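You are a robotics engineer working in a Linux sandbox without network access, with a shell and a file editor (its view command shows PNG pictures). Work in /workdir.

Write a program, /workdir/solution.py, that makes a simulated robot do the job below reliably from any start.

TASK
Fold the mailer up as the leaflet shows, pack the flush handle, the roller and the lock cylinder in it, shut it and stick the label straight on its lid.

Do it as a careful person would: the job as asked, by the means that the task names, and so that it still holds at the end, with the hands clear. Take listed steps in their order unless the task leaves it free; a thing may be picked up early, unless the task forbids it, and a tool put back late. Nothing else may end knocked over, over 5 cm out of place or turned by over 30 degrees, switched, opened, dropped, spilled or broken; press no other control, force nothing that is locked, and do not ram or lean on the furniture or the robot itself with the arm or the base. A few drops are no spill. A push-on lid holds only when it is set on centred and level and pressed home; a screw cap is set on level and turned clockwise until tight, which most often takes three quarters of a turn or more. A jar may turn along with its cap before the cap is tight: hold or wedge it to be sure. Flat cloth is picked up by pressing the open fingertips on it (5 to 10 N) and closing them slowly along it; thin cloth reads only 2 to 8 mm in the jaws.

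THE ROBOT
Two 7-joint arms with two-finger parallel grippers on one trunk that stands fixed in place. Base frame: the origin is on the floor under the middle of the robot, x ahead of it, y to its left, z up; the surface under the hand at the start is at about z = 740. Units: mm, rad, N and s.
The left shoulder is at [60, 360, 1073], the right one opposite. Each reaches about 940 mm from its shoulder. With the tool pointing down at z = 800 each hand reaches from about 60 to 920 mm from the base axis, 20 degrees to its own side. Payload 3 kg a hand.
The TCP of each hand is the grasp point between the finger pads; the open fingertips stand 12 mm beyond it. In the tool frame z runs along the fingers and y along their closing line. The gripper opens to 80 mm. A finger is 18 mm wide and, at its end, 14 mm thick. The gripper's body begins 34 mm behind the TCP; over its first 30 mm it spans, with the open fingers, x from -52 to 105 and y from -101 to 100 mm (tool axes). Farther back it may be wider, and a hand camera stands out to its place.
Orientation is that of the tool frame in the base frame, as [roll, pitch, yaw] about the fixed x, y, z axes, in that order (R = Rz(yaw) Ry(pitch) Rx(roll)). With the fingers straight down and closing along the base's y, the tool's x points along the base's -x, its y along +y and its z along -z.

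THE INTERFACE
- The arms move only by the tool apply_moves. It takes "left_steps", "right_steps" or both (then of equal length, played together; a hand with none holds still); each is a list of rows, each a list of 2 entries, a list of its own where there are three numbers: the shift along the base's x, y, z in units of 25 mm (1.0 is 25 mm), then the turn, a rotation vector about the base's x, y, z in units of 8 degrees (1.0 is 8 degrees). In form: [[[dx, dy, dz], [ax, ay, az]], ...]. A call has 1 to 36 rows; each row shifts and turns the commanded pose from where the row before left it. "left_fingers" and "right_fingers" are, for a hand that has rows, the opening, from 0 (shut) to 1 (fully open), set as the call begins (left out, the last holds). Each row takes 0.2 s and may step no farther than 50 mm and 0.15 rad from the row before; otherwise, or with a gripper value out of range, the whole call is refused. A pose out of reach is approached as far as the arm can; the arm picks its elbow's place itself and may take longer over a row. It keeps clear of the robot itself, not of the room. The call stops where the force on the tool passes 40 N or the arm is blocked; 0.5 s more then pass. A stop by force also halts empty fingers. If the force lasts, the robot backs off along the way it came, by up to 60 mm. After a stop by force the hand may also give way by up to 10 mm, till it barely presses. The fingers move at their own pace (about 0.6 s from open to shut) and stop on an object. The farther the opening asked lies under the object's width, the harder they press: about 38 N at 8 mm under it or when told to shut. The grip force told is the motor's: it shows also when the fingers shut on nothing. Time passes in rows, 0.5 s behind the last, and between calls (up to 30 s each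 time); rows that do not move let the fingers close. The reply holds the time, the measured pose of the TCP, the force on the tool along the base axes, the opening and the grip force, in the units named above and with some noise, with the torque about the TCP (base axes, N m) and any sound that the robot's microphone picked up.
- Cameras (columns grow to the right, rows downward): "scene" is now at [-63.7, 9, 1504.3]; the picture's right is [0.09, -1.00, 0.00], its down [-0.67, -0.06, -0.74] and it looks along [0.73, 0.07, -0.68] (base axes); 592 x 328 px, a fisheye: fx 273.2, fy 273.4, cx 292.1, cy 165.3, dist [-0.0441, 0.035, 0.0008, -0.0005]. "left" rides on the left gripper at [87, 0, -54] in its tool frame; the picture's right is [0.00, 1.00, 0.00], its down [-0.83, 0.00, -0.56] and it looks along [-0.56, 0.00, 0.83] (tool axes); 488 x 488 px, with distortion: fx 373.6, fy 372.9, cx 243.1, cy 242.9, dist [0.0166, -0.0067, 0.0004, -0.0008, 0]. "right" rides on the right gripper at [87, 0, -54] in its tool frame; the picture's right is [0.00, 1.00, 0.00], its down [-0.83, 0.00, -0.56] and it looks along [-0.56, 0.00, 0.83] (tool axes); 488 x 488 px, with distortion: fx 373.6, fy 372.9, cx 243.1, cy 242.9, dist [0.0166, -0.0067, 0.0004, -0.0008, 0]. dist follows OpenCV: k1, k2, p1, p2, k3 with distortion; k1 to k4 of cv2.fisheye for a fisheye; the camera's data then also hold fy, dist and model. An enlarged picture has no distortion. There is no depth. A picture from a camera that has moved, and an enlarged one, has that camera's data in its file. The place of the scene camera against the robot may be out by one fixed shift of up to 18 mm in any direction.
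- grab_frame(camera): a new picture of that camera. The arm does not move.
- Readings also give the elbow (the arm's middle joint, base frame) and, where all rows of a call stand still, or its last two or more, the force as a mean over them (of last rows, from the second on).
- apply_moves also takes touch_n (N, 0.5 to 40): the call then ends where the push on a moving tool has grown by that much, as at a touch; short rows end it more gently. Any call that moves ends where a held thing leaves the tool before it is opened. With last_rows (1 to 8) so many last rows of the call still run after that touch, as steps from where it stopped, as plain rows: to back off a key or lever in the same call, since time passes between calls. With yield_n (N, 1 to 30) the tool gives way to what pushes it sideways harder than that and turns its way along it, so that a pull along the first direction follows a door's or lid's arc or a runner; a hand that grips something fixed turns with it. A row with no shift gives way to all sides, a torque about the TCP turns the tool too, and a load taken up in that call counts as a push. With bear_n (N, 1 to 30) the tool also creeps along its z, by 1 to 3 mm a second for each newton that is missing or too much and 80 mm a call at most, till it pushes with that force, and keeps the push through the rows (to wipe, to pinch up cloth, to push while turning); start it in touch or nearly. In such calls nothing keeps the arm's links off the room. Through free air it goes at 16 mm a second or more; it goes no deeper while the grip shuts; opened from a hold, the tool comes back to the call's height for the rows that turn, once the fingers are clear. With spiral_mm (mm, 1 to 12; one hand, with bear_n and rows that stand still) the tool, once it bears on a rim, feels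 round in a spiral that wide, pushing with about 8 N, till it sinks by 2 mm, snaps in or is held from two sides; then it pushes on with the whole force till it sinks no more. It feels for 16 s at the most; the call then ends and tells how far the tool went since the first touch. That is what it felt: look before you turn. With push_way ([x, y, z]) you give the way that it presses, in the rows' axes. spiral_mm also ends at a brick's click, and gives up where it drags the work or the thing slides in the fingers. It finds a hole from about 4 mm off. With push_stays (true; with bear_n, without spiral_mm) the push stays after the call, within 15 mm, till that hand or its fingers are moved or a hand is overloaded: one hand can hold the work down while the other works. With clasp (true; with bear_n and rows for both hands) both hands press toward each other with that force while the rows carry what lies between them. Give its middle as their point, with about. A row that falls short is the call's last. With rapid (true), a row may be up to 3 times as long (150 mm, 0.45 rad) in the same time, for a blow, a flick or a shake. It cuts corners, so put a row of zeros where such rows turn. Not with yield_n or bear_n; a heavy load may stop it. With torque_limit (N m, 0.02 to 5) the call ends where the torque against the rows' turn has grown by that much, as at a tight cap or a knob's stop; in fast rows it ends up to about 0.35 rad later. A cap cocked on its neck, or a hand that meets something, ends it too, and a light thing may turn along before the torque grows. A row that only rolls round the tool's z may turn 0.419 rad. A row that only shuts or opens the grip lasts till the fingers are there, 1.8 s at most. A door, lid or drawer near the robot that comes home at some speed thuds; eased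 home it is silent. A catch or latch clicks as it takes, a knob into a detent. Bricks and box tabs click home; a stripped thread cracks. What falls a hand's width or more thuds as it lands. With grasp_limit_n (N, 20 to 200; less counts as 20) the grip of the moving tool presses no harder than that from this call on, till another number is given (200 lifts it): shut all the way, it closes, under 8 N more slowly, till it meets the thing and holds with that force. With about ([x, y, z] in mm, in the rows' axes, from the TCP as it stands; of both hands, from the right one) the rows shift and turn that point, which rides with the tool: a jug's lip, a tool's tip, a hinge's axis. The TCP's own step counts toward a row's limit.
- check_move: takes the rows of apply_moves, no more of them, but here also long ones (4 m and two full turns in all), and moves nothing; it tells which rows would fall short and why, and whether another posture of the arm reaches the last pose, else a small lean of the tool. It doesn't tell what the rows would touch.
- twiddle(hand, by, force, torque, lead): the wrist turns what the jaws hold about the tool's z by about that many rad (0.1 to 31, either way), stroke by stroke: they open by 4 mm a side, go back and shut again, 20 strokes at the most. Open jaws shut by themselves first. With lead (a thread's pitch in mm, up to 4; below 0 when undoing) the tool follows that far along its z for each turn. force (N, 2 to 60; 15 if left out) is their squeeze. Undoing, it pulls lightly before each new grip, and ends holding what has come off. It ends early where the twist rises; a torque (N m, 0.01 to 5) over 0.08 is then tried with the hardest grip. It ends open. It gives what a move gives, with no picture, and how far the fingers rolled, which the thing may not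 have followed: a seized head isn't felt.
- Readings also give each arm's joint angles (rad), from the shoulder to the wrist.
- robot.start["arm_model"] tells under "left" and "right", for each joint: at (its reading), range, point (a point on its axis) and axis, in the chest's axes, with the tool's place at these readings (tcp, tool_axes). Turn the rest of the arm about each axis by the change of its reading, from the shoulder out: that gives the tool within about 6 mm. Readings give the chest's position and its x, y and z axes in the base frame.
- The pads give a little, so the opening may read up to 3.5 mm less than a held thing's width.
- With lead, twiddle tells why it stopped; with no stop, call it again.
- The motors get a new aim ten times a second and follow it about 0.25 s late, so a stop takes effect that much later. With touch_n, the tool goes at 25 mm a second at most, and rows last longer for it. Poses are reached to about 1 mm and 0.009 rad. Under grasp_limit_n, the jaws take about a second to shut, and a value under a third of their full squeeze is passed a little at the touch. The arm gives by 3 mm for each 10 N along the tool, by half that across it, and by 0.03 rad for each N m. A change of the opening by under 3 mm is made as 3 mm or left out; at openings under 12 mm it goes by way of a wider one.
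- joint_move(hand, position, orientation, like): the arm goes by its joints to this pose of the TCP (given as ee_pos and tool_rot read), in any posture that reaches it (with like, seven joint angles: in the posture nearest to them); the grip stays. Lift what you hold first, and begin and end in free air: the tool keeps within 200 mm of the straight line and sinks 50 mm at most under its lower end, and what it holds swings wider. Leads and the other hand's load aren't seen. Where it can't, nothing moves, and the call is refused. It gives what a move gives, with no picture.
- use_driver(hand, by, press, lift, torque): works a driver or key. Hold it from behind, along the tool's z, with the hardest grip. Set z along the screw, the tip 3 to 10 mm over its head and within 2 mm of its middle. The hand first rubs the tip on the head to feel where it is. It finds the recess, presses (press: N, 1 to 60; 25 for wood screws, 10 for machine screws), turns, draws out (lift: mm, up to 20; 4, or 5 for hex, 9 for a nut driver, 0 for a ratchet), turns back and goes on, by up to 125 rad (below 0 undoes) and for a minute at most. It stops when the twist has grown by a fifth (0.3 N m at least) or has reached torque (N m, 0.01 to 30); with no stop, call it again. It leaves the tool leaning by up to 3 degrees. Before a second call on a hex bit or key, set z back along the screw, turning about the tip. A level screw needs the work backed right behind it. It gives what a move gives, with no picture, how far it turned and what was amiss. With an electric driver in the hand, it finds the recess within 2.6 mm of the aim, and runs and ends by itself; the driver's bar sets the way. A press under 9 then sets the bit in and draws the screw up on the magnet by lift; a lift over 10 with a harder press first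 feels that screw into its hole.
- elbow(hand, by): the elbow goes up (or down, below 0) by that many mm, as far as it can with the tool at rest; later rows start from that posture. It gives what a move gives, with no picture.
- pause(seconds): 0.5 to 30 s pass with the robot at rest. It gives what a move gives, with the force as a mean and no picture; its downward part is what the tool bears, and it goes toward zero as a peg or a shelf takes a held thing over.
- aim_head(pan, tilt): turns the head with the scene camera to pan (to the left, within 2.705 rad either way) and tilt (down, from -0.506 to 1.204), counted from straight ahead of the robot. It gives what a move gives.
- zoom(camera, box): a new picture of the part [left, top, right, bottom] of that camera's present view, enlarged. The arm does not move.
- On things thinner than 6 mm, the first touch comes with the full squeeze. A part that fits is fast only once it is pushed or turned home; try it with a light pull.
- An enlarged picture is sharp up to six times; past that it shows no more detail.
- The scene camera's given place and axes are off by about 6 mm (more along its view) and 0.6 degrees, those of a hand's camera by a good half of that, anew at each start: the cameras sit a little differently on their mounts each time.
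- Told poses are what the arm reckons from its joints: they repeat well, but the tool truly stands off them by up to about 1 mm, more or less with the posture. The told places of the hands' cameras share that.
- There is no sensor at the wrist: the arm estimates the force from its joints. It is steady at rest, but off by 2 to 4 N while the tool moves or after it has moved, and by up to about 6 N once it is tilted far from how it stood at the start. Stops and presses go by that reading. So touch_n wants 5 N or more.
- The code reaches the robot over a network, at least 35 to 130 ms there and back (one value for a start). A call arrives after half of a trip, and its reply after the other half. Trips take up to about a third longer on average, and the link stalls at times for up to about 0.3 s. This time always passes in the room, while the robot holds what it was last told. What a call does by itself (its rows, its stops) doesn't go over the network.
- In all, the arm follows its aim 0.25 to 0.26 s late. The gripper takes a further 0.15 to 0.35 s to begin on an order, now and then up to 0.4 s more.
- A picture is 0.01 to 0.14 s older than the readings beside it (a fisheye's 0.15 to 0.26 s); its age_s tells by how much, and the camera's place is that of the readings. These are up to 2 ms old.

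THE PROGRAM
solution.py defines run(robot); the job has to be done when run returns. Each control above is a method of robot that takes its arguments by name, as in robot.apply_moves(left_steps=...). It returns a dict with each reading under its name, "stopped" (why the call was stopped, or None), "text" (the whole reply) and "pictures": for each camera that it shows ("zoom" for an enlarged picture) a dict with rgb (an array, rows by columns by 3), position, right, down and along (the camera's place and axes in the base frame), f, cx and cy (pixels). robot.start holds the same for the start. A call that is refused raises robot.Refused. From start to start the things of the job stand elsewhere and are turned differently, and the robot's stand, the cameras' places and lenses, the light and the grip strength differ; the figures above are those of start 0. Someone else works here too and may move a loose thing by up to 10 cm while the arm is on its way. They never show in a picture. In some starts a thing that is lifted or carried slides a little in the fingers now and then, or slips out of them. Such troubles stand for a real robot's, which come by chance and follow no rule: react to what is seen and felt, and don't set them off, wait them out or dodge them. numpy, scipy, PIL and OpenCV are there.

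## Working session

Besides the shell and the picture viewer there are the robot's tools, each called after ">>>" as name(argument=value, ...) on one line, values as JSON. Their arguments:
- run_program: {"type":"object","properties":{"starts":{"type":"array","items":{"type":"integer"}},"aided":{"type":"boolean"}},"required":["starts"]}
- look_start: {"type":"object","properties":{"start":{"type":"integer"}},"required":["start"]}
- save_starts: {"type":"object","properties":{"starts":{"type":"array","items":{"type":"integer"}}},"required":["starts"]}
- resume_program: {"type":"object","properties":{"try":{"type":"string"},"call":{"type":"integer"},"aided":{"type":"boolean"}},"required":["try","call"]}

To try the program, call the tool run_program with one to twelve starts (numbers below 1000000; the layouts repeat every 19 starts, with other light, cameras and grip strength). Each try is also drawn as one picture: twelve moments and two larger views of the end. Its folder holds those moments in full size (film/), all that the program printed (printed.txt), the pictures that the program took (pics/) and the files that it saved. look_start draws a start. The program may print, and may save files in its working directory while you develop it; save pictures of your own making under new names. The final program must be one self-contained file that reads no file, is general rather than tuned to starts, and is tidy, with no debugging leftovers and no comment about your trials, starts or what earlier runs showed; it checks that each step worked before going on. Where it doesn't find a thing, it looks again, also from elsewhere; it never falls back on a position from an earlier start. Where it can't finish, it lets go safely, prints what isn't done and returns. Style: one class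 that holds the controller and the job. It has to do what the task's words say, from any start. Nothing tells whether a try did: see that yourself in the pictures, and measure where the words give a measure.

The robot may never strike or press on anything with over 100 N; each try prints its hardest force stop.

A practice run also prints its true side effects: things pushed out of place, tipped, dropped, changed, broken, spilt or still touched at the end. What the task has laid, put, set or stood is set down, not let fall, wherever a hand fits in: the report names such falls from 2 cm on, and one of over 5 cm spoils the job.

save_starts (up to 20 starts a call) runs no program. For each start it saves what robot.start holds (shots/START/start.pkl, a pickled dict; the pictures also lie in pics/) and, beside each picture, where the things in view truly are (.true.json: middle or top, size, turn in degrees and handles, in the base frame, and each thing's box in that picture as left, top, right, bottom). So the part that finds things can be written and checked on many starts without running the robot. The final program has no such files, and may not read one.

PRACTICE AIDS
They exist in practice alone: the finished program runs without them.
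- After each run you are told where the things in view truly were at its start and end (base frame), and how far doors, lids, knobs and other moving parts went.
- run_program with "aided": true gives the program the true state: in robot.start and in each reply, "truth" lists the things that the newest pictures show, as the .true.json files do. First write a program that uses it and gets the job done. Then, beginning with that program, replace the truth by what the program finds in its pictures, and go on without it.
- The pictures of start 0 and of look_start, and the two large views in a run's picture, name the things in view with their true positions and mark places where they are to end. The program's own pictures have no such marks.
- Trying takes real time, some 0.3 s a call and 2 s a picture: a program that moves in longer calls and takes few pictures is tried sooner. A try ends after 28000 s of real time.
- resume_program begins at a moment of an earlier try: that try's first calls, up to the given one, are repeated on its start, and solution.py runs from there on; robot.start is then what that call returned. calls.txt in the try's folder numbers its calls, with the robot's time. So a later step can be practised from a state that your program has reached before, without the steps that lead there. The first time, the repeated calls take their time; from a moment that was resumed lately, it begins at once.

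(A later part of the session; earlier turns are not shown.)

```bash
cd /workdir && wc -l src/*.py && cat src/a_geom.py src/b_ctl.py
```

```text
  231 src/a_geom.py
  173 src/b_ctl.py
  202 src/c_see.py
  152 src/d_things.py
  302 src/e_open.py
  258 src/f_fold.py
  190 src/g_finish.py
  140 src/z_dev.py
 1648 total
"""Fold a roll-end mailer with two arms, pack it, shut it and label it.

Lengths are in mm and angles in degrees. A pose is a pair (position, rotation) of a
hand's TCP. Unless said otherwise it is given in the mailer's frame: the origin lies on
the table under the middle of the mailer's base, x runs to its right, y toward its lid.
"""
import itertools
import re

import cv2
import numpy as np
from scipy.optimize import minimize
from scipy.spatial.transform import Rotation

TABLE = 740.0
CARD = 3.0
HANDS = ('left', 'right')
SIDE = {'left': -1, 'right': 1}
OTHER = {'left': 'right', 'right': 'left'}


def vec(*values):
    return np.array(values, float)


def sin(angle):
    return np.sin(np.radians(angle))


def cos(angle):
    return np.cos(np.radians(angle))


def wrap(angle, period=360):
    return (angle + period / 2) % period - period / 2


def turn(axis, angle):
    return Rotation.from_euler(axis, angle, degrees=True)


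def axes(z, x):
    """The rotation whose z axis is z and whose x axis lies nearest to x."""
    z = np.array(z, float) / np.linalg.norm(z)
    x = np.array(x, float) - z * np.dot(x, z)
    x /= np.linalg.norm(x)
    return Rotation.from_matrix(np.stack([x, np.cross(z, x), z], 1))


def at(point, rot, spot=(0, 0, 12)):
    """The pose that brings a spot of the tool (its fingertips, if not given) to a point."""
    return np.array(point, float) - rot.apply(np.array(spot, float)), rot


def about(pose, centre, rot):
    centre = np.array(centre, float)
    return centre + rot.apply(pose[0] - centre), rot * pose[1]


def shifted(pose, dx=0.0, dy=0.0, dz=0.0):
    return pose[0] + vec(dx, dy, dz), pose[1]


def back(pose, distance):
    """The pose drawn back along the fingers."""
    return pose[0] - pose[1].apply([0, 0, distance]), pose[1]


def corners(low, high):
    return np.array(list(itertools.product(*zip(low, high))), float)


def lattice(low, high, spacing=25):
    """Points that cover a rectangle on the table."""
    xs, ys = (np.linspace(a, b, int((b - a) / spacing) + 2) for a, b in zip(low, high))
    return np.array([(x, y, 0) for x in xs for y in ys])


def mirrored(half):
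    return half + [(-x, y) for x, y in reversed(half)]


def blank_panels():
    """name: (parent, a point of its crease, the axis that folds it up, its flat outline)"""
    panels = {
        'base': (None, None, None, mirrored([(108.3, -56.5), (108.3, 56.5)])),
        'front': ('base', (0, -56.5), (-1, 0), mirrored([(104.8, -115.5), (104.8, -56.5)])),
        'back': ('base', (0, 56.5), (1, 0), mirrored([(104.8, 56.5), (104.8, 115.5)])),
        'lid': ('back', (0, 115.5), (1, 0), mirrored([(97, 115.5), (97, 225)])),
        'tuck': ('lid', (0, 225), (1, 0),
                 mirrored([(91.5, 225), (91, 256), (88, 267), (80, 274.5), (69, 277)])),
    }
    ear = [(104.8, 58.5), (156, 60), (156, 97), (131, 111), (104.8, 113.5)]
    sides = {
        'back ear': ('back', 104.8, ear),
        'front ear': ('front', 104.8, [(x, -y) for x, y in ear]),
        'outer': ('base', 108.3, [(108.3, -57.5), (167.3, -57.5), (167.3, 57.5), (108.3, 57.5)]),
        'top': ('outer', 167.3, [(167.3, -54), (174.2, -54), (174.2, 54), (167.3, 54)]),
        'inner': ('top', 174.2, [(174.2, -53.5), (230.5, -51.5), (230.5, 51.5), (174.2, 53.5)]),
        'wing': ('lid', 97, [(97, 117), (107, 120.5), (120.5, 130), (136, 147.5), (146, 165),
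                             (146, 201.5), (97, 216)]),
    }
    for hand, s in SIDE.items():
        for name, (parent, crease, outline) in sides.items():
            parent = parent if parent in panels else f'{hand} {parent}'
            panels[f'{hand} {name}'] = (parent, (s * crease, 0), (0, -s),
                                        [(s * x, y) for x, y in outline])
    return panels


def rim_of(outline, spacing=5.0):
    """Points along an outline, and the direction of the outline at each."""
    outline = np.array(outline, float)
    points, ways = [], []
    for start, end in zip(outline, np.roll(outline, -1, 0)):
        length = np.linalg.norm(end - start)
        count = max(1, int(length / spacing))
        points += [start + (end - start) * (i + 0.5) / count for i in range(count)]
        ways += [(end - start) / length] * count
    return np.array(points), np.array(ways)


PANELS = blank_panels()
CREASES = [name for name in PANELS if name != 'base']
RIMS = {name: rim_of(panel[3]) for name, panel in PANELS.items()}
BLANK = np.array([(x, y, 0) for panel in PANELS.values() for x, y in panel[3]])


def panel_frames(state):
    """Rotation matrix and shift that take each flat panel to its place in the base frame."""
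    c, s = cos(state['yaw']), sin(state['yaw'])
    frames = {'base': (np.array([[c, -s, 0], [s, c, 0], [0, 0, 1]]),
                       vec(state['x'], state['y'], TABLE + CARD / 2))}
    for name in CREASES:
        parent, (px, py), (ax, ay), _ = PANELS[name]
        cross = np.array([[0, 0, ay], [0, 0, -ax], [-ay, ax, 0]], float)
        rot = np.eye(3) + sin(state[name]) * cross + (1 - cos(state[name])) * cross @ cross
        crease = vec(px, py, 0)
        parent_rot, parent_shift = frames[parent]
        frames[name] = parent_rot @ rot, parent_shift + parent_rot @ (crease - rot @ crease)
    return frames


def panel_points(frames, name, points, face=0):
    """Points of a flat panel in the base frame; face is 1 inside, -1 outside, 0 between."""
    rot, shift = frames[name]
    return np.array(points, float) @ rot[:, :2].T + shift + rot[:, 2] * face * CARD / 2


def hand_boxes(opening):
    """Boxes (low corner, high corner) in the tool frame that hold a hand, fingers first."""
    boxes = []
    for s in (-1, 1):
        for thick, z0, z1 in ((14, -7, 12), (24, -34, -7)):
            y0, y1 = sorted((s * opening / 2, s * (opening / 2 + thick)))
            boxes.append(((-10, y0, z0), (10, y1, z1)))
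    return boxes + [((-22, -101, -66), (22, 101, -34)), ((-32, -101, -100), (32, 101, -48)),
                    ((-52, -18, -86), (-28, 18, -42)), ((28, -15, -85), (112, 15, -42)),
                    ((-50, -50, -230), (50, 50, -100))]


def project(camera, points):
    """Pixel and depth of points of the base frame."""
    local = (np.asarray(points, float) - camera['position']) @ camera['axes']
    depth = local[..., 2]
    a, b = (local[..., i] / np.maximum(depth, 1e-3) for i in (0, 1))
    square = a * a + b * b
    if camera.get('model') == 'fisheye':
        radius = np.sqrt(square) + 1e-12
        angle = np.arctan(radius)
        gain = angle * np.polyval([*camera['dist'][::-1], 1], angle ** 2) / radius
        a, b = a * gain, b * gain
    elif camera.get('dist') is not None:
        k1, k2, p1, p2, k3 = camera['dist']
        gain = np.polyval([k3, k2, k1, 1], np.minimum(square, 1.5))
        a, b = (a * gain + 2 * p1 * a * b + p2 * (square + 2 * a * a),
                b * gain + 2 * p2 * a * b + p1 * (square + 2 * b * b))
    return np.stack([camera['f'] * a + camera['cx'],
                     camera.get('fy', camera['f']) * b + camera['cy']], -1), depth


def sample(image, pixels, outside=0.0):
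    """An image's values at an array (rows, columns, 2) of pixels."""
    pixels = np.clip(pixels, -1e4, 1e4).astype(np.float32)
    return cv2.remap(image, pixels[..., 0], pixels[..., 1], cv2.INTER_LINEAR,
                     borderValue=(outside,) * 4)


def fill(mask, pixels, convex=False):
    """Paint a polygon, or the hull of some pixels, into a mask."""
    pixels = np.round(np.clip(pixels, -1e4, 1e4) * 16).astype(np.int32)
    cv2.fillPoly(mask, [cv2.convexHull(pixels) if convex else pixels], 1, shift=4)


def chroma(rgb, blur=0.8):
    """Redness and yellowness, which shadows hardly change, and the log of the brightness."""
    log = np.log(cv2.GaussianBlur(rgb.astype(np.float32), (0, 0), blur) + 4)
    return np.stack([log[..., 0] - log[..., 1], log[..., 1] - log[..., 2], log[..., 1]], -1)


BALL = np.array([v / np.linalg.norm(v) for v in corners((-1, -1, -1), (1, 1, 1))]
                + [*np.eye(3), *-np.eye(3)])
CARD_TINT = vec(0.12, 0.125)
CELL = 4.0
MAP = np.stack(np.meshgrid(np.arange(120, 960, CELL), np.arange(-760, 560, CELL), indexing='ij'), -1)
ACROSS = axes([0, 0, -1], [0, -1, 0])
ALONG = {hand: axes([0, 0, -1], [s, 0, 0]) for hand, s in SIDE.items()}
NEUTRAL = axes([0, 0, -1], [-1, 0, 0])
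ELBOW_UP = vec(0, -0.2, 0, 2.5, 0, 0.8, 0)
ELBOW_OUT = vec(-1.3, 1.1, 1.5, 2.4, -1.0, 1.3, 0.8)
ITEMS = {'flush handle': (110, 32, 17), 'roller': (82, 23, 17), 'lock cylinder': (60, 32, 14)}
# width in the jaws, whether it is taken by its length, how far from its middle
GRIPS = {'flush handle': (32, False, 20), 'roller': (23, False, 0), 'lock cylinder': (60, True, 0)}
CAMERA_PLACE, CAMERA_VIEW = vec(87, 0, -54), vec(-0.56, 0, 0.83)
HAND_POINTS = np.concatenate([lattice((-32, -101), (32, 101)), lattice((-52, -18), (112, 18))])
BLANK_POINTS = np.array([(x, y, 0) for points, _ in RIMS.values() for x, y in points[::4]] + list(BLANK))
WORK_LANES = lattice((-305, -60), (305, 125))
SQUEEZE_LANES = np.concatenate([lattice((-365, -34), (365, 34)), lattice((-282, -112), (282, 54))])
PIVOT = vec(0, 40, 0)
FRONT_CREASE, BACK_CREASE, LID_CREASE = vec(0, -56.5, 1.5), vec(0, 56.5, 1.5), vec(0, 56.5, 60.5)
LABEL = (76, 90)
LABEL_HEIGHT = 75.0


def item_extent(name):
    """Half the length and width that an item may take up, the roller's wheels included."""
    return vec(49, 20) if name == 'roller' else vec(*ITEMS[name][:2]) / 2


class Trouble(Exception):
    """A step did not go as it should."""


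class MailerJob:
    """The controller and the job."""

    def __init__(self, robot):
        self.robot = robot
        self.reading = robot.start
        self.aim = {hand: self.measured(hand) for hand in HANDS}
        self.state = {'x': 480.0, 'y': -50.0, 'yaw': -90.0, **dict.fromkeys(CREASES, 0.0),
                      **{(camera, i): 0.0 for camera in ('scene', *HANDS) for i in range(6)}}
        self.error = {}
        self.table_tint = {}
        self.table_light = {}
        self.items = {}
        self.sounds = ''
        self.overview = None
        self.work_in(0, 0, -90)

    # ---- moving

    def work_in(self, x, y, yaw):
        """Give poses in the frame of a thing that stands at this place on the table."""
        self.origin, self.heading = vec(x, y, TABLE), turn('z', yaw)

    def work_on_mailer(self):
        self.work_in(self.state['x'], self.state['y'], self.state['yaw'])

    def to_base(self, pose):
        return self.origin + self.heading.apply(pose[0]), self.heading * pose[1]

    def to_work(self, pose):
        return self.heading.inv().apply(pose[0] - self.origin), self.heading.inv() * pose[1]

    def measured(self, hand):
        return (np.array(self.reading[hand + '_ee_pos'], float),
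                Rotation.from_euler('xyz', self.reading[hand + '_tool_rot']))

    def now(self, hand):
        return self.to_work(self.aim[hand])

    def opening(self, hand):
        return self.reading[hand + '_opening']

    def force(self, hand):
        return self.heading.inv().apply(self.reading[hand + '_force'])

    def rows(self, hand, poses):
        """The rows that lead a hand from its aim through poses of the base frame."""
        return [[((after[0] - before[0]) / 25).tolist(),
                 ((after[1] * before[1].inv()).as_rotvec(degrees=True) / 8).tolist()]
                for before, after in zip([self.aim[hand], *poses], poses)]

    def spread(self, paths, step, spin):
        """Both hands' paths in the base frame, equally long and cut into short steps."""
        paths = {hand: [self.to_base(pose) for pose in (path if isinstance(path, list) else [path])]
                 for hand, path in paths.items()}
        length = max(map(len, paths.values()), default=1)
        last, poses = dict(self.aim), {hand: [] for hand in HANDS}
        for i in range(length):
            goal = {hand: paths[hand][min(i, len(paths[hand]) - 1)] if hand in paths else last[hand]
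                    for hand in HANDS}
            shift = {hand: goal[hand][0] - last[hand][0] for hand in HANDS}
            twist = {hand: (goal[hand][1] * last[hand][1].inv()).as_rotvec() for hand in HANDS}
            count = int(np.ceil(max(1, *(np.linalg.norm(v) / step for v in shift.values()),
                                    *(np.linalg.norm(v) / spin for v in twist.values()))))
            for hand in HANDS:
                poses[hand] += [(last[hand][0] + shift[hand] * share,
                                 Rotation.from_rotvec(twist[hand] * share) * last[hand][1])
                                for share in np.arange(1, count + 1) / count]
            last = goal
        return poses

    def move(self, paths=None, jaws=None, step=40, spin=0.13, wait=0, strict=True, loose=False):
        """Lead hands along paths (hand: a pose or a list of poses) with these jaw openings.

        wait adds still rows at the end. A move that is stopped or falls short raises
        Trouble, or returns False if it is not strict. In a loose move, card is meant to
        slide in the fingers, and that does not end it.
        """
        poses = self.spread(paths or {}, step, spin)
        fingers = {hand + '_fingers': width / 80 for hand, width in (jaws or {}).items()}
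        for hand in HANDS:
            poses[hand] += poses[hand][-1:] * wait
        while poses['left']:
            part = {hand: poses[hand][:36] for hand in HANDS}
            self.take(self.robot.apply_moves(
                **{hand + '_steps': self.rows(hand, part[hand]) for hand in HANDS}, **fingers))
            self.aim, done = {hand: part[hand][-1] for hand in HANDS}, 36
            slip = re.search(r'row (\d+).*left the tool', self.reading['stopped'] or '')
            lag = max(np.linalg.norm(self.measured(hand)[0] - self.aim[hand][0]) for hand in HANDS)
            if slip and loose:
                self.settle(*HANDS)
                done = int(slip[1]) - 1
            elif self.reading['stopped'] or lag > 14 or 'out of reach' in self.reading['text']:
                self.settle(*HANDS)
                if strict:
                    raise Trouble(self.reading['stopped'] or 'a hand fell short of its way')
                return False
            poses, fingers = {hand: poses[hand][done:] for hand in HANDS}, {}
        return True

    def take(self, reading):
        self.reading = reading
        self.sounds += ' '.join(line for line in reading['text'].splitlines() if 'heard' in line)

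    def settle(self, *hands):
        """Take a hand's aim from where it is, after a stop or so that no error adds up."""
        for hand in hands:
            self.aim[hand] = self.measured(hand)

    def can_reach(self, paths):
        poses = self.spread(paths, 1e4, 1.5)
        reply = self.robot.check_move(**{hand + '_steps': self.rows(hand, poses[hand]) for hand in HANDS})
        return not any(reply.get(hand + ' hand would fall short') for hand in HANDS)

    def route(self, hand, goal, height):
        """Up, across with all of the hand over a height, and down; the wrist never winds up."""
        ends = [self.aim[hand], self.to_base(goal)]
        rolls, leans = [], []
        for _, rot in ends:
            x, y, z, w = (rot * NEUTRAL.inv()).as_quat()
            rolls.append(wrap(2 * np.degrees(np.arctan2(z, w))))
            leans.append((rot * NEUTRAL.inv() * turn('z', -rolls[-1])).as_rotvec())
        hull = np.concatenate([corners(*box) for box in hand_boxes(80)])
        poses = []
        for share in np.linspace(0, 1, 5):
            position, roll, lean = (a + (b - a) * share for a, b in ([p for p, _ in ends], rolls, leans))
            rot = Rotation.from_rotvec(lean) * turn('z', roll) * NEUTRAL
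            lack = TABLE + height - (position + rot.apply(hull))[:, 2].min()
            poses.append(self.to_work(shifted((position, rot), dz=max(lack, 0))))
        return poses + [goal]

    def travel(self, goals, jaws=None, height=None):
        """Take hands to poses in free air, over the mailer and whatever else stands about."""
        if height is None:
            frames = panel_frames(self.state)
            tallest = max(panel_points(frames, name, panel[3])[:, 2].max() for name, panel in PANELS.items())
            height = max(tallest - TABLE, LABEL_HEIGHT) + 25
        self.move({hand: self.route(hand, goal, height) for hand, goal in goals.items()}, jaws)
        self.settle(*goals)

    def park(self, *hands):
        """Take hands to the mailer's sides, where they hide nothing."""
        self.work_on_mailer()
        self.travel({hand: self.to_work((vec(480, self.state['y'] - SIDE[hand] * 400, TABLE + 230), NEUTRAL))
                     for hand in hands})
        for hand in hands:
            if np.abs(self.reading[hand + '_joint angles'] - ELBOW_UP)[[0, 2, 4]].max() > 0.7:
                self.straighten(hand)

    def straighten(self, hand, posture=ELBOW_UP):
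        """In free air, give an arm a posture from which it does not tangle."""
        position, rot = self.aim[hand]
        try:
            self.take(self.robot.joint_move(hand=hand, position=position.tolist(), like=posture.tolist(),
                                            orientation=rot.as_euler('xyz').tolist()))
        except self.robot.Refused:
            pass
        self.settle(hand)

    def pinch(self, hand, pose, opening=36, distance=70):
        """Come at a panel along the fingers and shut them on it."""
        self.travel({hand: back(pose, distance)}, {hand: opening})
        self.move({hand: pose}, step=20)
        self.move(jaws={hand: 0}, wait=2)
        if not 0.8 < self.opening(hand) < 9:
            self.let_go(hand, opening, distance)
            raise Trouble('the fingers missed the card')

    def let_go(self, hand, opening=30, distance=70):
        self.move(jaws={hand: opening}, wait=2)
        self.move({hand: back(self.now(hand), distance)}, step=20)
```

```bash
cd /workdir && cat src/c_see.py src/d_things.py
```

```text
    # ---- pictures

    def picture(self, camera, around=None):
        """A new picture of a camera; with around, one enlarged to hold these points."""
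        if around is None:
            view = dict(self.robot.grab_frame(camera=camera)['pictures'][camera])
        else:
            pixels = project(self.corrected(self.overview), around)[0].reshape(-1, 2)
            height, width = self.overview['rgb'].shape[:2]
            low = np.clip(pixels.min(0), 0, (width - 40, height - 40))
            high = np.clip(pixels.max(0), low + 39, (width - 1, height - 1))
            reply = self.robot.zoom(camera=camera, box=[int(v) for v in (*low, *high)])
            view = dict(reply['pictures']['zoom'])
        return self.prepare(view, camera)

    def prepare(self, view, camera):
        view['camera'] = camera
        view['axes'] = np.stack([view['right'], view['down'], view['along']], 1).astype(float)
        view['position'] = np.array(view['position'], float)
        view['chroma'] = chroma(view['rgb'])
        view['hidden'] = self.robot_mask(view)
        return view

    def corrected(self, view, state=None):
        """A picture's camera with the error of its mount taken out."""
        error = [(state or self.state)[view['camera'], i] for i in range(6)]
        twist = Rotation.from_rotvec(error[3:], degrees=True).as_matrix()
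        return {**view, 'position': view['position'] + view['axes'] @ error[:3],
                'axes': view['axes'] @ twist}

    def robot_mask(self, view):
        """The pixels that the arms and hands may cover."""
        camera = self.corrected(view)
        parts = []
        for hand in HANDS:
            position, rot = self.measured(hand)
            boxes = hand_boxes(self.reading[hand + '_opening'])
            own = hand == view['camera']
            parts += [position + rot.apply(corners(vec(*low) - 2, vec(*high) + 2))
                      for low, high in (boxes[:4] if own else boxes)]
            if not own:
                joints = [vec(60, -360 * SIDE[hand], 1073), self.reading[hand + '_elbow'],
                          position - rot.apply([0, 0, 240])]
                parts += [point + BALL * 95 for start, end in zip(joints, joints[1:])
                          for point in np.linspace(start, end, 9)]
        mask = np.zeros(view['rgb'].shape[:2], np.uint8)
        for part in parts:
            pixels, depth = project(camera, part)
            if depth.min() > 10:
                fill(mask, pixels, convex=True)
        return mask > 0

    def cardness(self, view):
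        """1 where a picture has the colour of card, 0 for the table's, else not a number."""
        if 'card' not in view:
            tint = view['chroma'][..., :2] - self.table_tint[view['camera']]
            level = (tint @ CARD_TINT / (CARD_TINT @ CARD_TINT)).astype(np.float32)
            vivid = cv2.morphologyEx(np.uint8(level > 2.8), cv2.MORPH_OPEN, np.ones((5, 5)))
            unknown = view['hidden'] | (cv2.dilate(vivid, np.ones((7, 7))) > 0)
            view['card'] = np.where(unknown, np.nan, np.clip(level, 0, 1)).astype(np.float32)
        return view['card']

    def from_above(self, view, image, grid, height=0.0, outside=0.0):
        """An image as it falls on the points (rows, columns, 2) of a level plane."""
        points = np.dstack([grid, np.full(grid.shape[:2], TABLE + height)])
        pixels, depth = project(self.corrected(view), points)
        pixels[depth < 10] = -10
        return sample(image, pixels, outside)

    def learn_tint(self, view):
        """Take the table's colour in this camera from the two commonest colours on it."""
        colours = self.from_above(view, view['chroma'], MAP, outside=np.nan)
        seen = self.from_above(view, np.uint8(~view['hidden']), MAP) > 0
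        colours = colours[seen & np.isfinite(colours).all(-1)]
        bins = np.arange(-0.3, 0.6, 0.01)
        counts = cv2.GaussianBlur(np.histogram2d(*colours[:, :2].T, [bins, bins])[0], (0, 0), 1.2)
        both = counts * np.roll(counts, -np.round(CARD_TINT / 0.01).astype(int), (0, 1))
        tint = bins[list(np.unravel_index(both.argmax(), both.shape))] + 0.005
        table = colours[np.linalg.norm(colours[:, :2] - tint, axis=1) < 0.03]
        self.table_tint[view['camera']] = np.median(table[:, :2], 0)
        self.table_light[view['camera']] = np.median(table[:, 2])

    # ---- the mailer in pictures

    @staticmethod
    def silhouette(camera, frames):
        mask = np.zeros(camera['rgb'].shape[:2], np.uint8)
        for name, panel in PANELS.items():
            faces = [panel_points(frames, name, panel[3], face) for face in (-1, 1)]
            pixels, depth = project(camera, np.concatenate(faces))
            if depth.min() > 10:
                fill(mask, pixels, convex=True)
        return mask

    def search_mailer(self, view, yaws):
        """Find the mailer anywhere on the table; returns the share of it that matches."""
        card = np.nan_to_num(2 * self.from_above(view, self.cardness(view), MAP, outside=np.nan) - 1)
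        half = 100
        card = np.pad(card, half).astype(np.float32)
        eye = self.corrected(view)['position']
        best = (-np.inf, None, None)
        for yaw in yaws:
            frames = panel_frames({**self.state, 'yaw': yaw})
            shape = np.zeros((2 * half + 1,) * 2, np.uint8)
            for name, panel in PANELS.items():
                points = panel_points(frames, name, panel[3]) - eye
                points = eye + points * (TABLE - eye[2]) / points[:, 2:]
                fill(shape, (points[:, 1::-1] - (self.state['y'], self.state['x'])) / CELL + half)
            rim = cv2.dilate(shape, np.ones((7, 7))) - shape
            template = (shape.astype(np.float32) - rim) / float(shape.sum() + rim.sum())
            _, score, _, (column, row) = cv2.minMaxLoc(cv2.matchTemplate(card, template, cv2.TM_CCORR))
            if score > best[0]:
                best = (score, MAP[row, column], yaw)
        self.state.update(x=float(best[1][0]), y=float(best[1][1]), yaw=wrap(best[2]))
        return best[0]

    def match_edges(self, view, state, reach):
        """Pair points of the mailer's expected silhouette with the edges of card near them."""
        camera, frames = self.corrected(view, state), panel_frames(state)
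        mask = self.silhouette(camera, frames)
        names = np.concatenate([[name] * len(RIMS[name][0]) for name in PANELS])
        flat = np.concatenate([RIMS[name][0] for name in PANELS])

        def rim(step, face):
            return project(camera, np.concatenate([
                panel_points(frames, name, points + step * ways, face)
                for name, (points, ways) in RIMS.items()]))

        (inner, depth), (outer, _), (ahead, _) = rim(0, 1), rim(0, -1), rim(1, 1)
        normal = (ahead - inner)[:, ::-1] * (1, -1)
        normal /= np.linalg.norm(normal, axis=1, keepdims=True) + 1e-9
        index = np.tile(np.arange(len(flat)), 2)
        normal = np.concatenate([normal, -normal])
        face = np.where(((inner - outer)[index] * normal).sum(1) > 0, 1, -1)
        pixel = np.where(face[:, None] > 0, inner[index], outer[index])
        beyond = sample(mask, pixel[:, None] + normal[:, None] * vec(2.5, 4.5)[:, None], 1)
        keep = (beyond.max(1) == 0) & (depth[index] > 30)
        index, normal, face, pixel = index[keep], normal[keep], face[keep], pixel[keep]
        if not len(index):
            return None
        scale = camera['f'] / depth[index]
        span = int(np.ceil(reach * np.median(scale))) + 4
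        offsets = np.arange(-span, span + 1.0)
        profile = sample(self.cardness(view), pixel[:, None] + normal[:, None] * offsets[:, None], np.nan)
        fall = sum(weight * (profile[:, 3 - k:profile.shape[1] - 3 - k]
                             - profile[:, 3 + k:profile.shape[1] - 3 + k])
                   for k, weight in ((1, 0.4), (2, 0.4), (3, 0.2)))
        offsets = offsets[3:-3]
        seen = np.isfinite(fall[:, len(offsets) // 2])
        fall = np.nan_to_num(fall)
        peak = np.clip((fall * (1 - 0.3 * (offsets / span) ** 2)).argmax(1), 1, len(offsets) - 2)
        low, top, high = (fall[np.arange(len(peak)), peak + k] for k in (-1, 0, 1))
        found = (top > 0.4) & (top >= np.maximum(low, high)) & (np.minimum(low, high) > 0)
        shift = offsets[peak] + 0.5 * (high - low) / np.maximum(2 * top - low - high, 1e-3)
        return {'view': view, 'names': names[index][found], 'flat': flat[index][found],
                'face': face[found], 'normal': normal[found] / scale[found, None],
                'pixel': (pixel + normal * shift[:, None])[found], 'seen': names[index][seen]}

    def edge_errors(self, matches, state):
        """How far, in mm, each matched point lies off its edge."""
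        frames, errors = panel_frames(state), []
        for match in matches:
            points = np.zeros((len(match['names']), 3))
            for name, rows in match['rows'].items():
                points[rows] = panel_points(frames, name, match['flat'][rows], match['face'][rows, None])
            pixels = project(self.corrected(match['view'], state), points)[0]
            errors.append(((pixels - match['pixel']) * match['normal']).sum(1))
        return np.concatenate(errors)

    def fit(self, views, doubt, reaches=(10, 6, 3, 2)):
        """Fit the values named in doubt (name: likely error) to the edges in some pictures.

        Returns the share of the silhouette in sight that was met, and its length.
        """
        keys, spread = list(doubt), np.array(list(doubt.values()), float)
        state, change = dict(self.state), np.zeros(len(keys))

        def changed(by):
            return {**self.state, **{k: self.state[k] + v for k, v in zip(keys, by * spread)}}

        for reach in reaches:
            matches = [m for m in (self.match_edges(view, state, reach) for view in views) if m]
            if sum(len(m['names']) for m in matches) < 10:
                return 0.0, 0.0
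            for match in matches:
                match['rows'] = {n: np.flatnonzero(match['names'] == n) for n in set(match['names'])}
            errors = self.edge_errors(matches, state)
            slopes = np.stack([(self.edge_errors(matches, changed(change + step)) - errors) / 0.01
                               for step in 0.01 * np.eye(len(keys))], 1)
            step = np.zeros(len(keys))
            for width in np.geomspace(reach, reach / 4, 6):
                weights = 0.5 / (1 + ((errors + slopes @ step) / width) ** 2) ** 2
                information = slopes.T @ (slopes * weights[:, None]) + np.eye(len(keys))
                step = -np.linalg.solve(information, slopes.T @ (weights * errors) + change)
            change = change + step
            state = changed(change)
        self.state = state
        self.error = dict(zip(keys, spread * np.sqrt(np.diag(np.linalg.inv(information)))))
        self.last = matches, errors + slopes @ step
        met = (np.abs(errors + slopes @ step) < 1.5).sum()
        return met / max(sum(len(m['seen']) for m in matches), 1), met * 5.0

    # ---- the other things in pictures

    def looks_like(self, view, name):
        """How much each pixel has the colour of an item or of the label, from 0 to 1."""
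        red, yellow = np.moveaxis(view['chroma'][..., :2] - self.table_tint[view['camera']], -1, 0)
        light = view['chroma'][..., 2] - self.table_light[view['camera']]

        def over(values, level, softness=0.1):
            return np.clip(0.5 + (values - level) / (2 * softness), 0, 1)

        if name == 'roller':
            match = over(red, 0.34) * over(yellow, 0.3)
        elif name == 'lock cylinder':
            match = over(yellow, 0.36) * over(-red, -0.36)
        elif name == 'flush handle':
            grey = over(-yellow, 0.08, 0.03) * over(-light, 0.0)
            match = np.maximum(over(-light, 0.65, 0.25) * over(-yellow, -0.25), grey)
            match = np.maximum(match, over(red, 0.5) * over(-yellow, -0.3))
        elif name == 'header':
            match = over(-yellow, 0.5, 0.15)
        else:
            match = np.maximum(over(-yellow, 0.5, 0.15), over(light, 0.18))
        return match.astype(np.float32)

    @staticmethod
    def placed(points, place):
        """Points of a thing's own frame in the base frame, for its place (x, y, yaw)."""
        return turn('z', place[2]).apply(points) + (place[0], place[1], TABLE)

    def search_patch(self, view, image, patches, height, allowed):
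        """The best place for a pattern of level rectangles (x0, y0, x1, y1, weight) in an image."""
        image = np.where(view['hidden'], 0, 2 * image - 1).astype(np.float32)
        half = 24
        plan = np.pad(self.from_above(view, cv2.GaussianBlur(image, (0, 0), 1), MAP, height), half)
        best = (-np.inf, None)
        for yaw in range(0, 360, 6):
            template = np.zeros((2 * half + 1,) * 2, np.float32)
            for x0, y0, x1, y1, weight in patches:
                points = turn('z', yaw).apply([(x0, y0, 0), (x1, y0, 0), (x1, y1, 0), (x0, y1, 0)])
                area = np.zeros(template.shape, np.uint8)
                fill(area, points[:, 1::-1] / CELL + half)
                template[area > 0] = weight
            scores = cv2.matchTemplate(plan, template / np.abs(template).sum(), cv2.TM_CCORR)
            _, score, _, (column, row) = cv2.minMaxLoc(scores, np.uint8(allowed))
            if score > best[0]:
                best = (score, vec(*MAP[row, column], yaw))
        return best

    def fit_outline(self, view, image, shape, guess, spread):
        """Fit the outline of shape(values), a convex set of points, to a bright patch.

        Returns the values and the contrast along the outline, which is 1 at best.
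        """
        camera = self.corrected(view)
        image = np.where(view['hidden'], np.nan, image).astype(np.float32)
        scale = camera['f'] / max(project(camera, shape(guess))[1].mean(), 30)

        def contrast(values, width):
            hull = cv2.convexHull(project(camera, shape(values))[0].astype(np.float32))[:, 0]
            sides = np.roll(hull, -1, 0) - hull
            lengths = np.linalg.norm(sides, axis=1)
            inward = sides[:, ::-1] * (-1, 1) / (lengths[:, None] + 1e-9)
            points = hull[:, None] + sides[:, None] * np.linspace(0.03, 0.97, 20)[:, None]
            steps = [sample(image, points + inward[:, None] * depth, np.nan)
                     - sample(image, points - inward[:, None] * depth, np.nan)
                     for depth in width * vec(0.25, 0.6, 1)]
            return np.nan_to_num(np.mean(steps, 0)).mean(1) @ lengths / lengths.sum()

        values = np.array(guess, float)
        for width, share in ((max(6 * scale, 4), 1), (max(2 * scale, 2.5), 0.3)):
            simplex = np.vstack([values, values + np.diag(spread) * share])
            result = minimize(lambda v: -contrast(v, width), values, method='Nelder-Mead',
                              options={'initial_simplex': simplex, 'xatol': 0.05, 'fatol': 1e-3})
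            values = result.x
        return values, -result.fun

    def find_item(self, view, name, allowed, floor=0.0):
        """The place (x, y, yaw) of an item in a picture, or None."""
        length, width, height = ITEMS[name]
        image = self.looks_like(view, name)
        size = int(view['f'] / np.linalg.norm(view['position'] - (*self.items.get(name, (480, 0))[:2], TABLE)) * 11)
        image = cv2.morphologyEx(image, cv2.MORPH_CLOSE, cv2.getStructuringElement(cv2.MORPH_ELLIPSE, (size | 1,) * 2))
        x, y = length / 2, width / 2
        patches = [(-x - 16, -y - 16, x + 16, y + 16, -1), (-x - 4, -y - 4, x + 4, y + 4, 0), (-x, -y, x, y, 2)]
        score, guess = self.search_patch(view, image, patches, floor + height / 2, allowed)
        if score < 0.45:
            return None
        box = corners((-x, -y, floor), (x, y, floor + height))
        place, contrast = self.fit_outline(view, image, lambda v: self.placed(box, v), guess, (3, 3, 4))
        self.last = score, contrast
        return place if contrast > 0.3 else None

    def find_label(self, view, height, allowed):
        """The place of the label where it lies level at a height, or None."""
        x, y = LABEL[0] / 2, LABEL[1] / 2
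        paper = cv2.morphologyEx(self.looks_like(view, 'label'), cv2.MORPH_CLOSE, np.ones((7, 7)))
        header = self.looks_like(view, 'header')
        score, guess = self.search_patch(
            view, paper, [(-x - 12, -y - 12, x + 12, y + 12, -2), (-x, -y, x, y, 1)], height, allowed)
        if score < 0.45:
            return None
        strip = np.array([[(u, y - 7, height) for u in np.linspace(-30, 30, 13)]])
        camera = self.corrected(view)
        guess = max((guess + (0, 0, half) for half in (0, 180)),
                    key=lambda v: sample(header, project(camera, self.placed(strip[0], v))[0][None]).mean())
        sheet = corners((-x, -y, height), (x, y, height))
        place, contrast = self.fit_outline(view, paper, lambda v: self.placed(sheet, v), guess, (3, 3, 4))
        self.last = score, contrast
        return place if contrast > 0.4 else None

    def map_table(self, view):
        """Find the table's near edge, and how far each spot is from things that must stay."""
        red, yellow, light = np.moveaxis(self.from_above(view, view['chroma'], MAP, outside=np.nan), -1, 0)
        rows, columns = MAP[:, 0, 0], MAP[0, :, 1]
        profile = np.nanmedian(np.nan_to_num(light[:, np.abs(columns - self.state['y']) < 450]), 1)
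        rise = np.roll(profile, -3) - np.roll(profile, 1)
        rise[(rows < rows[4]) | (rows > self.state['x'])] = 0
        strong = np.flatnonzero(rise > min(0.2, 0.5 * rise.max()))
        self.edge = rows[strong[-1]] + CELL
        tint = np.dstack([red, yellow]) - self.table_tint['scene']
        level = np.clip(tint @ CARD_TINT / (CARD_TINT @ CARD_TINT), 0, 1.3)
        odd = np.linalg.norm(tint - level[..., None] * CARD_TINT, axis=-1)
        free = np.uint8((odd < 0.05) & (np.abs(light - self.table_light['scene'] + 0.1) < 0.5))
        for name, place in self.items.items():
            x, y = ITEMS[name][0] / 2 + 25, ITEMS[name][1] / 2 + 25
            self.paint(free, self.placed(corners((-x, -y, 0), (x, y, 0)), place))
        self.paint(free, self.placed(BLANK * 1.03, [self.state[k] for k in ('x', 'y', 'yaw')]))
        free = cv2.morphologyEx(free, cv2.MORPH_CLOSE, np.ones((2, 2)))
        free[rows < self.edge + 12] = 0
        free = cv2.morphologyEx(free, cv2.MORPH_OPEN, np.ones((5, 5)))
        labels = cv2.connectedComponents(free, connectivity=4)[1]
        self.table = labels == np.bincount(labels[free > 0]).argmax()
        clear = np.uint8(self.table | (rows < self.edge + 24)[:, None])
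        seam = np.flatnonzero(self.table.sum(0) > 40)[-1]
        wider = clear.copy()
        wider[:, seam - 4:seam + 9] = 1
        self.room, self.head_room = (
            CELL * (cv2.distanceTransform(area, cv2.DIST_L2, 5) - cv2.distanceTransform(1 - area, cv2.DIST_L2, 5))
            for area in (clear, wider))

    @staticmethod
    def cells(points):
        return (np.asarray(points)[..., 1::-1] - MAP[0, 0, ::-1]) / CELL

    def paint(self, mask, points):
        """Paint the hull of some points of the base frame into a mask of the table."""
        fill(mask, self.cells(points), convex=True)

    def least(self, field, points):
        """The least value that a map of the table has at some points."""
        return float(sample(field, self.cells(points).reshape(1, -1, 2)).min())
```

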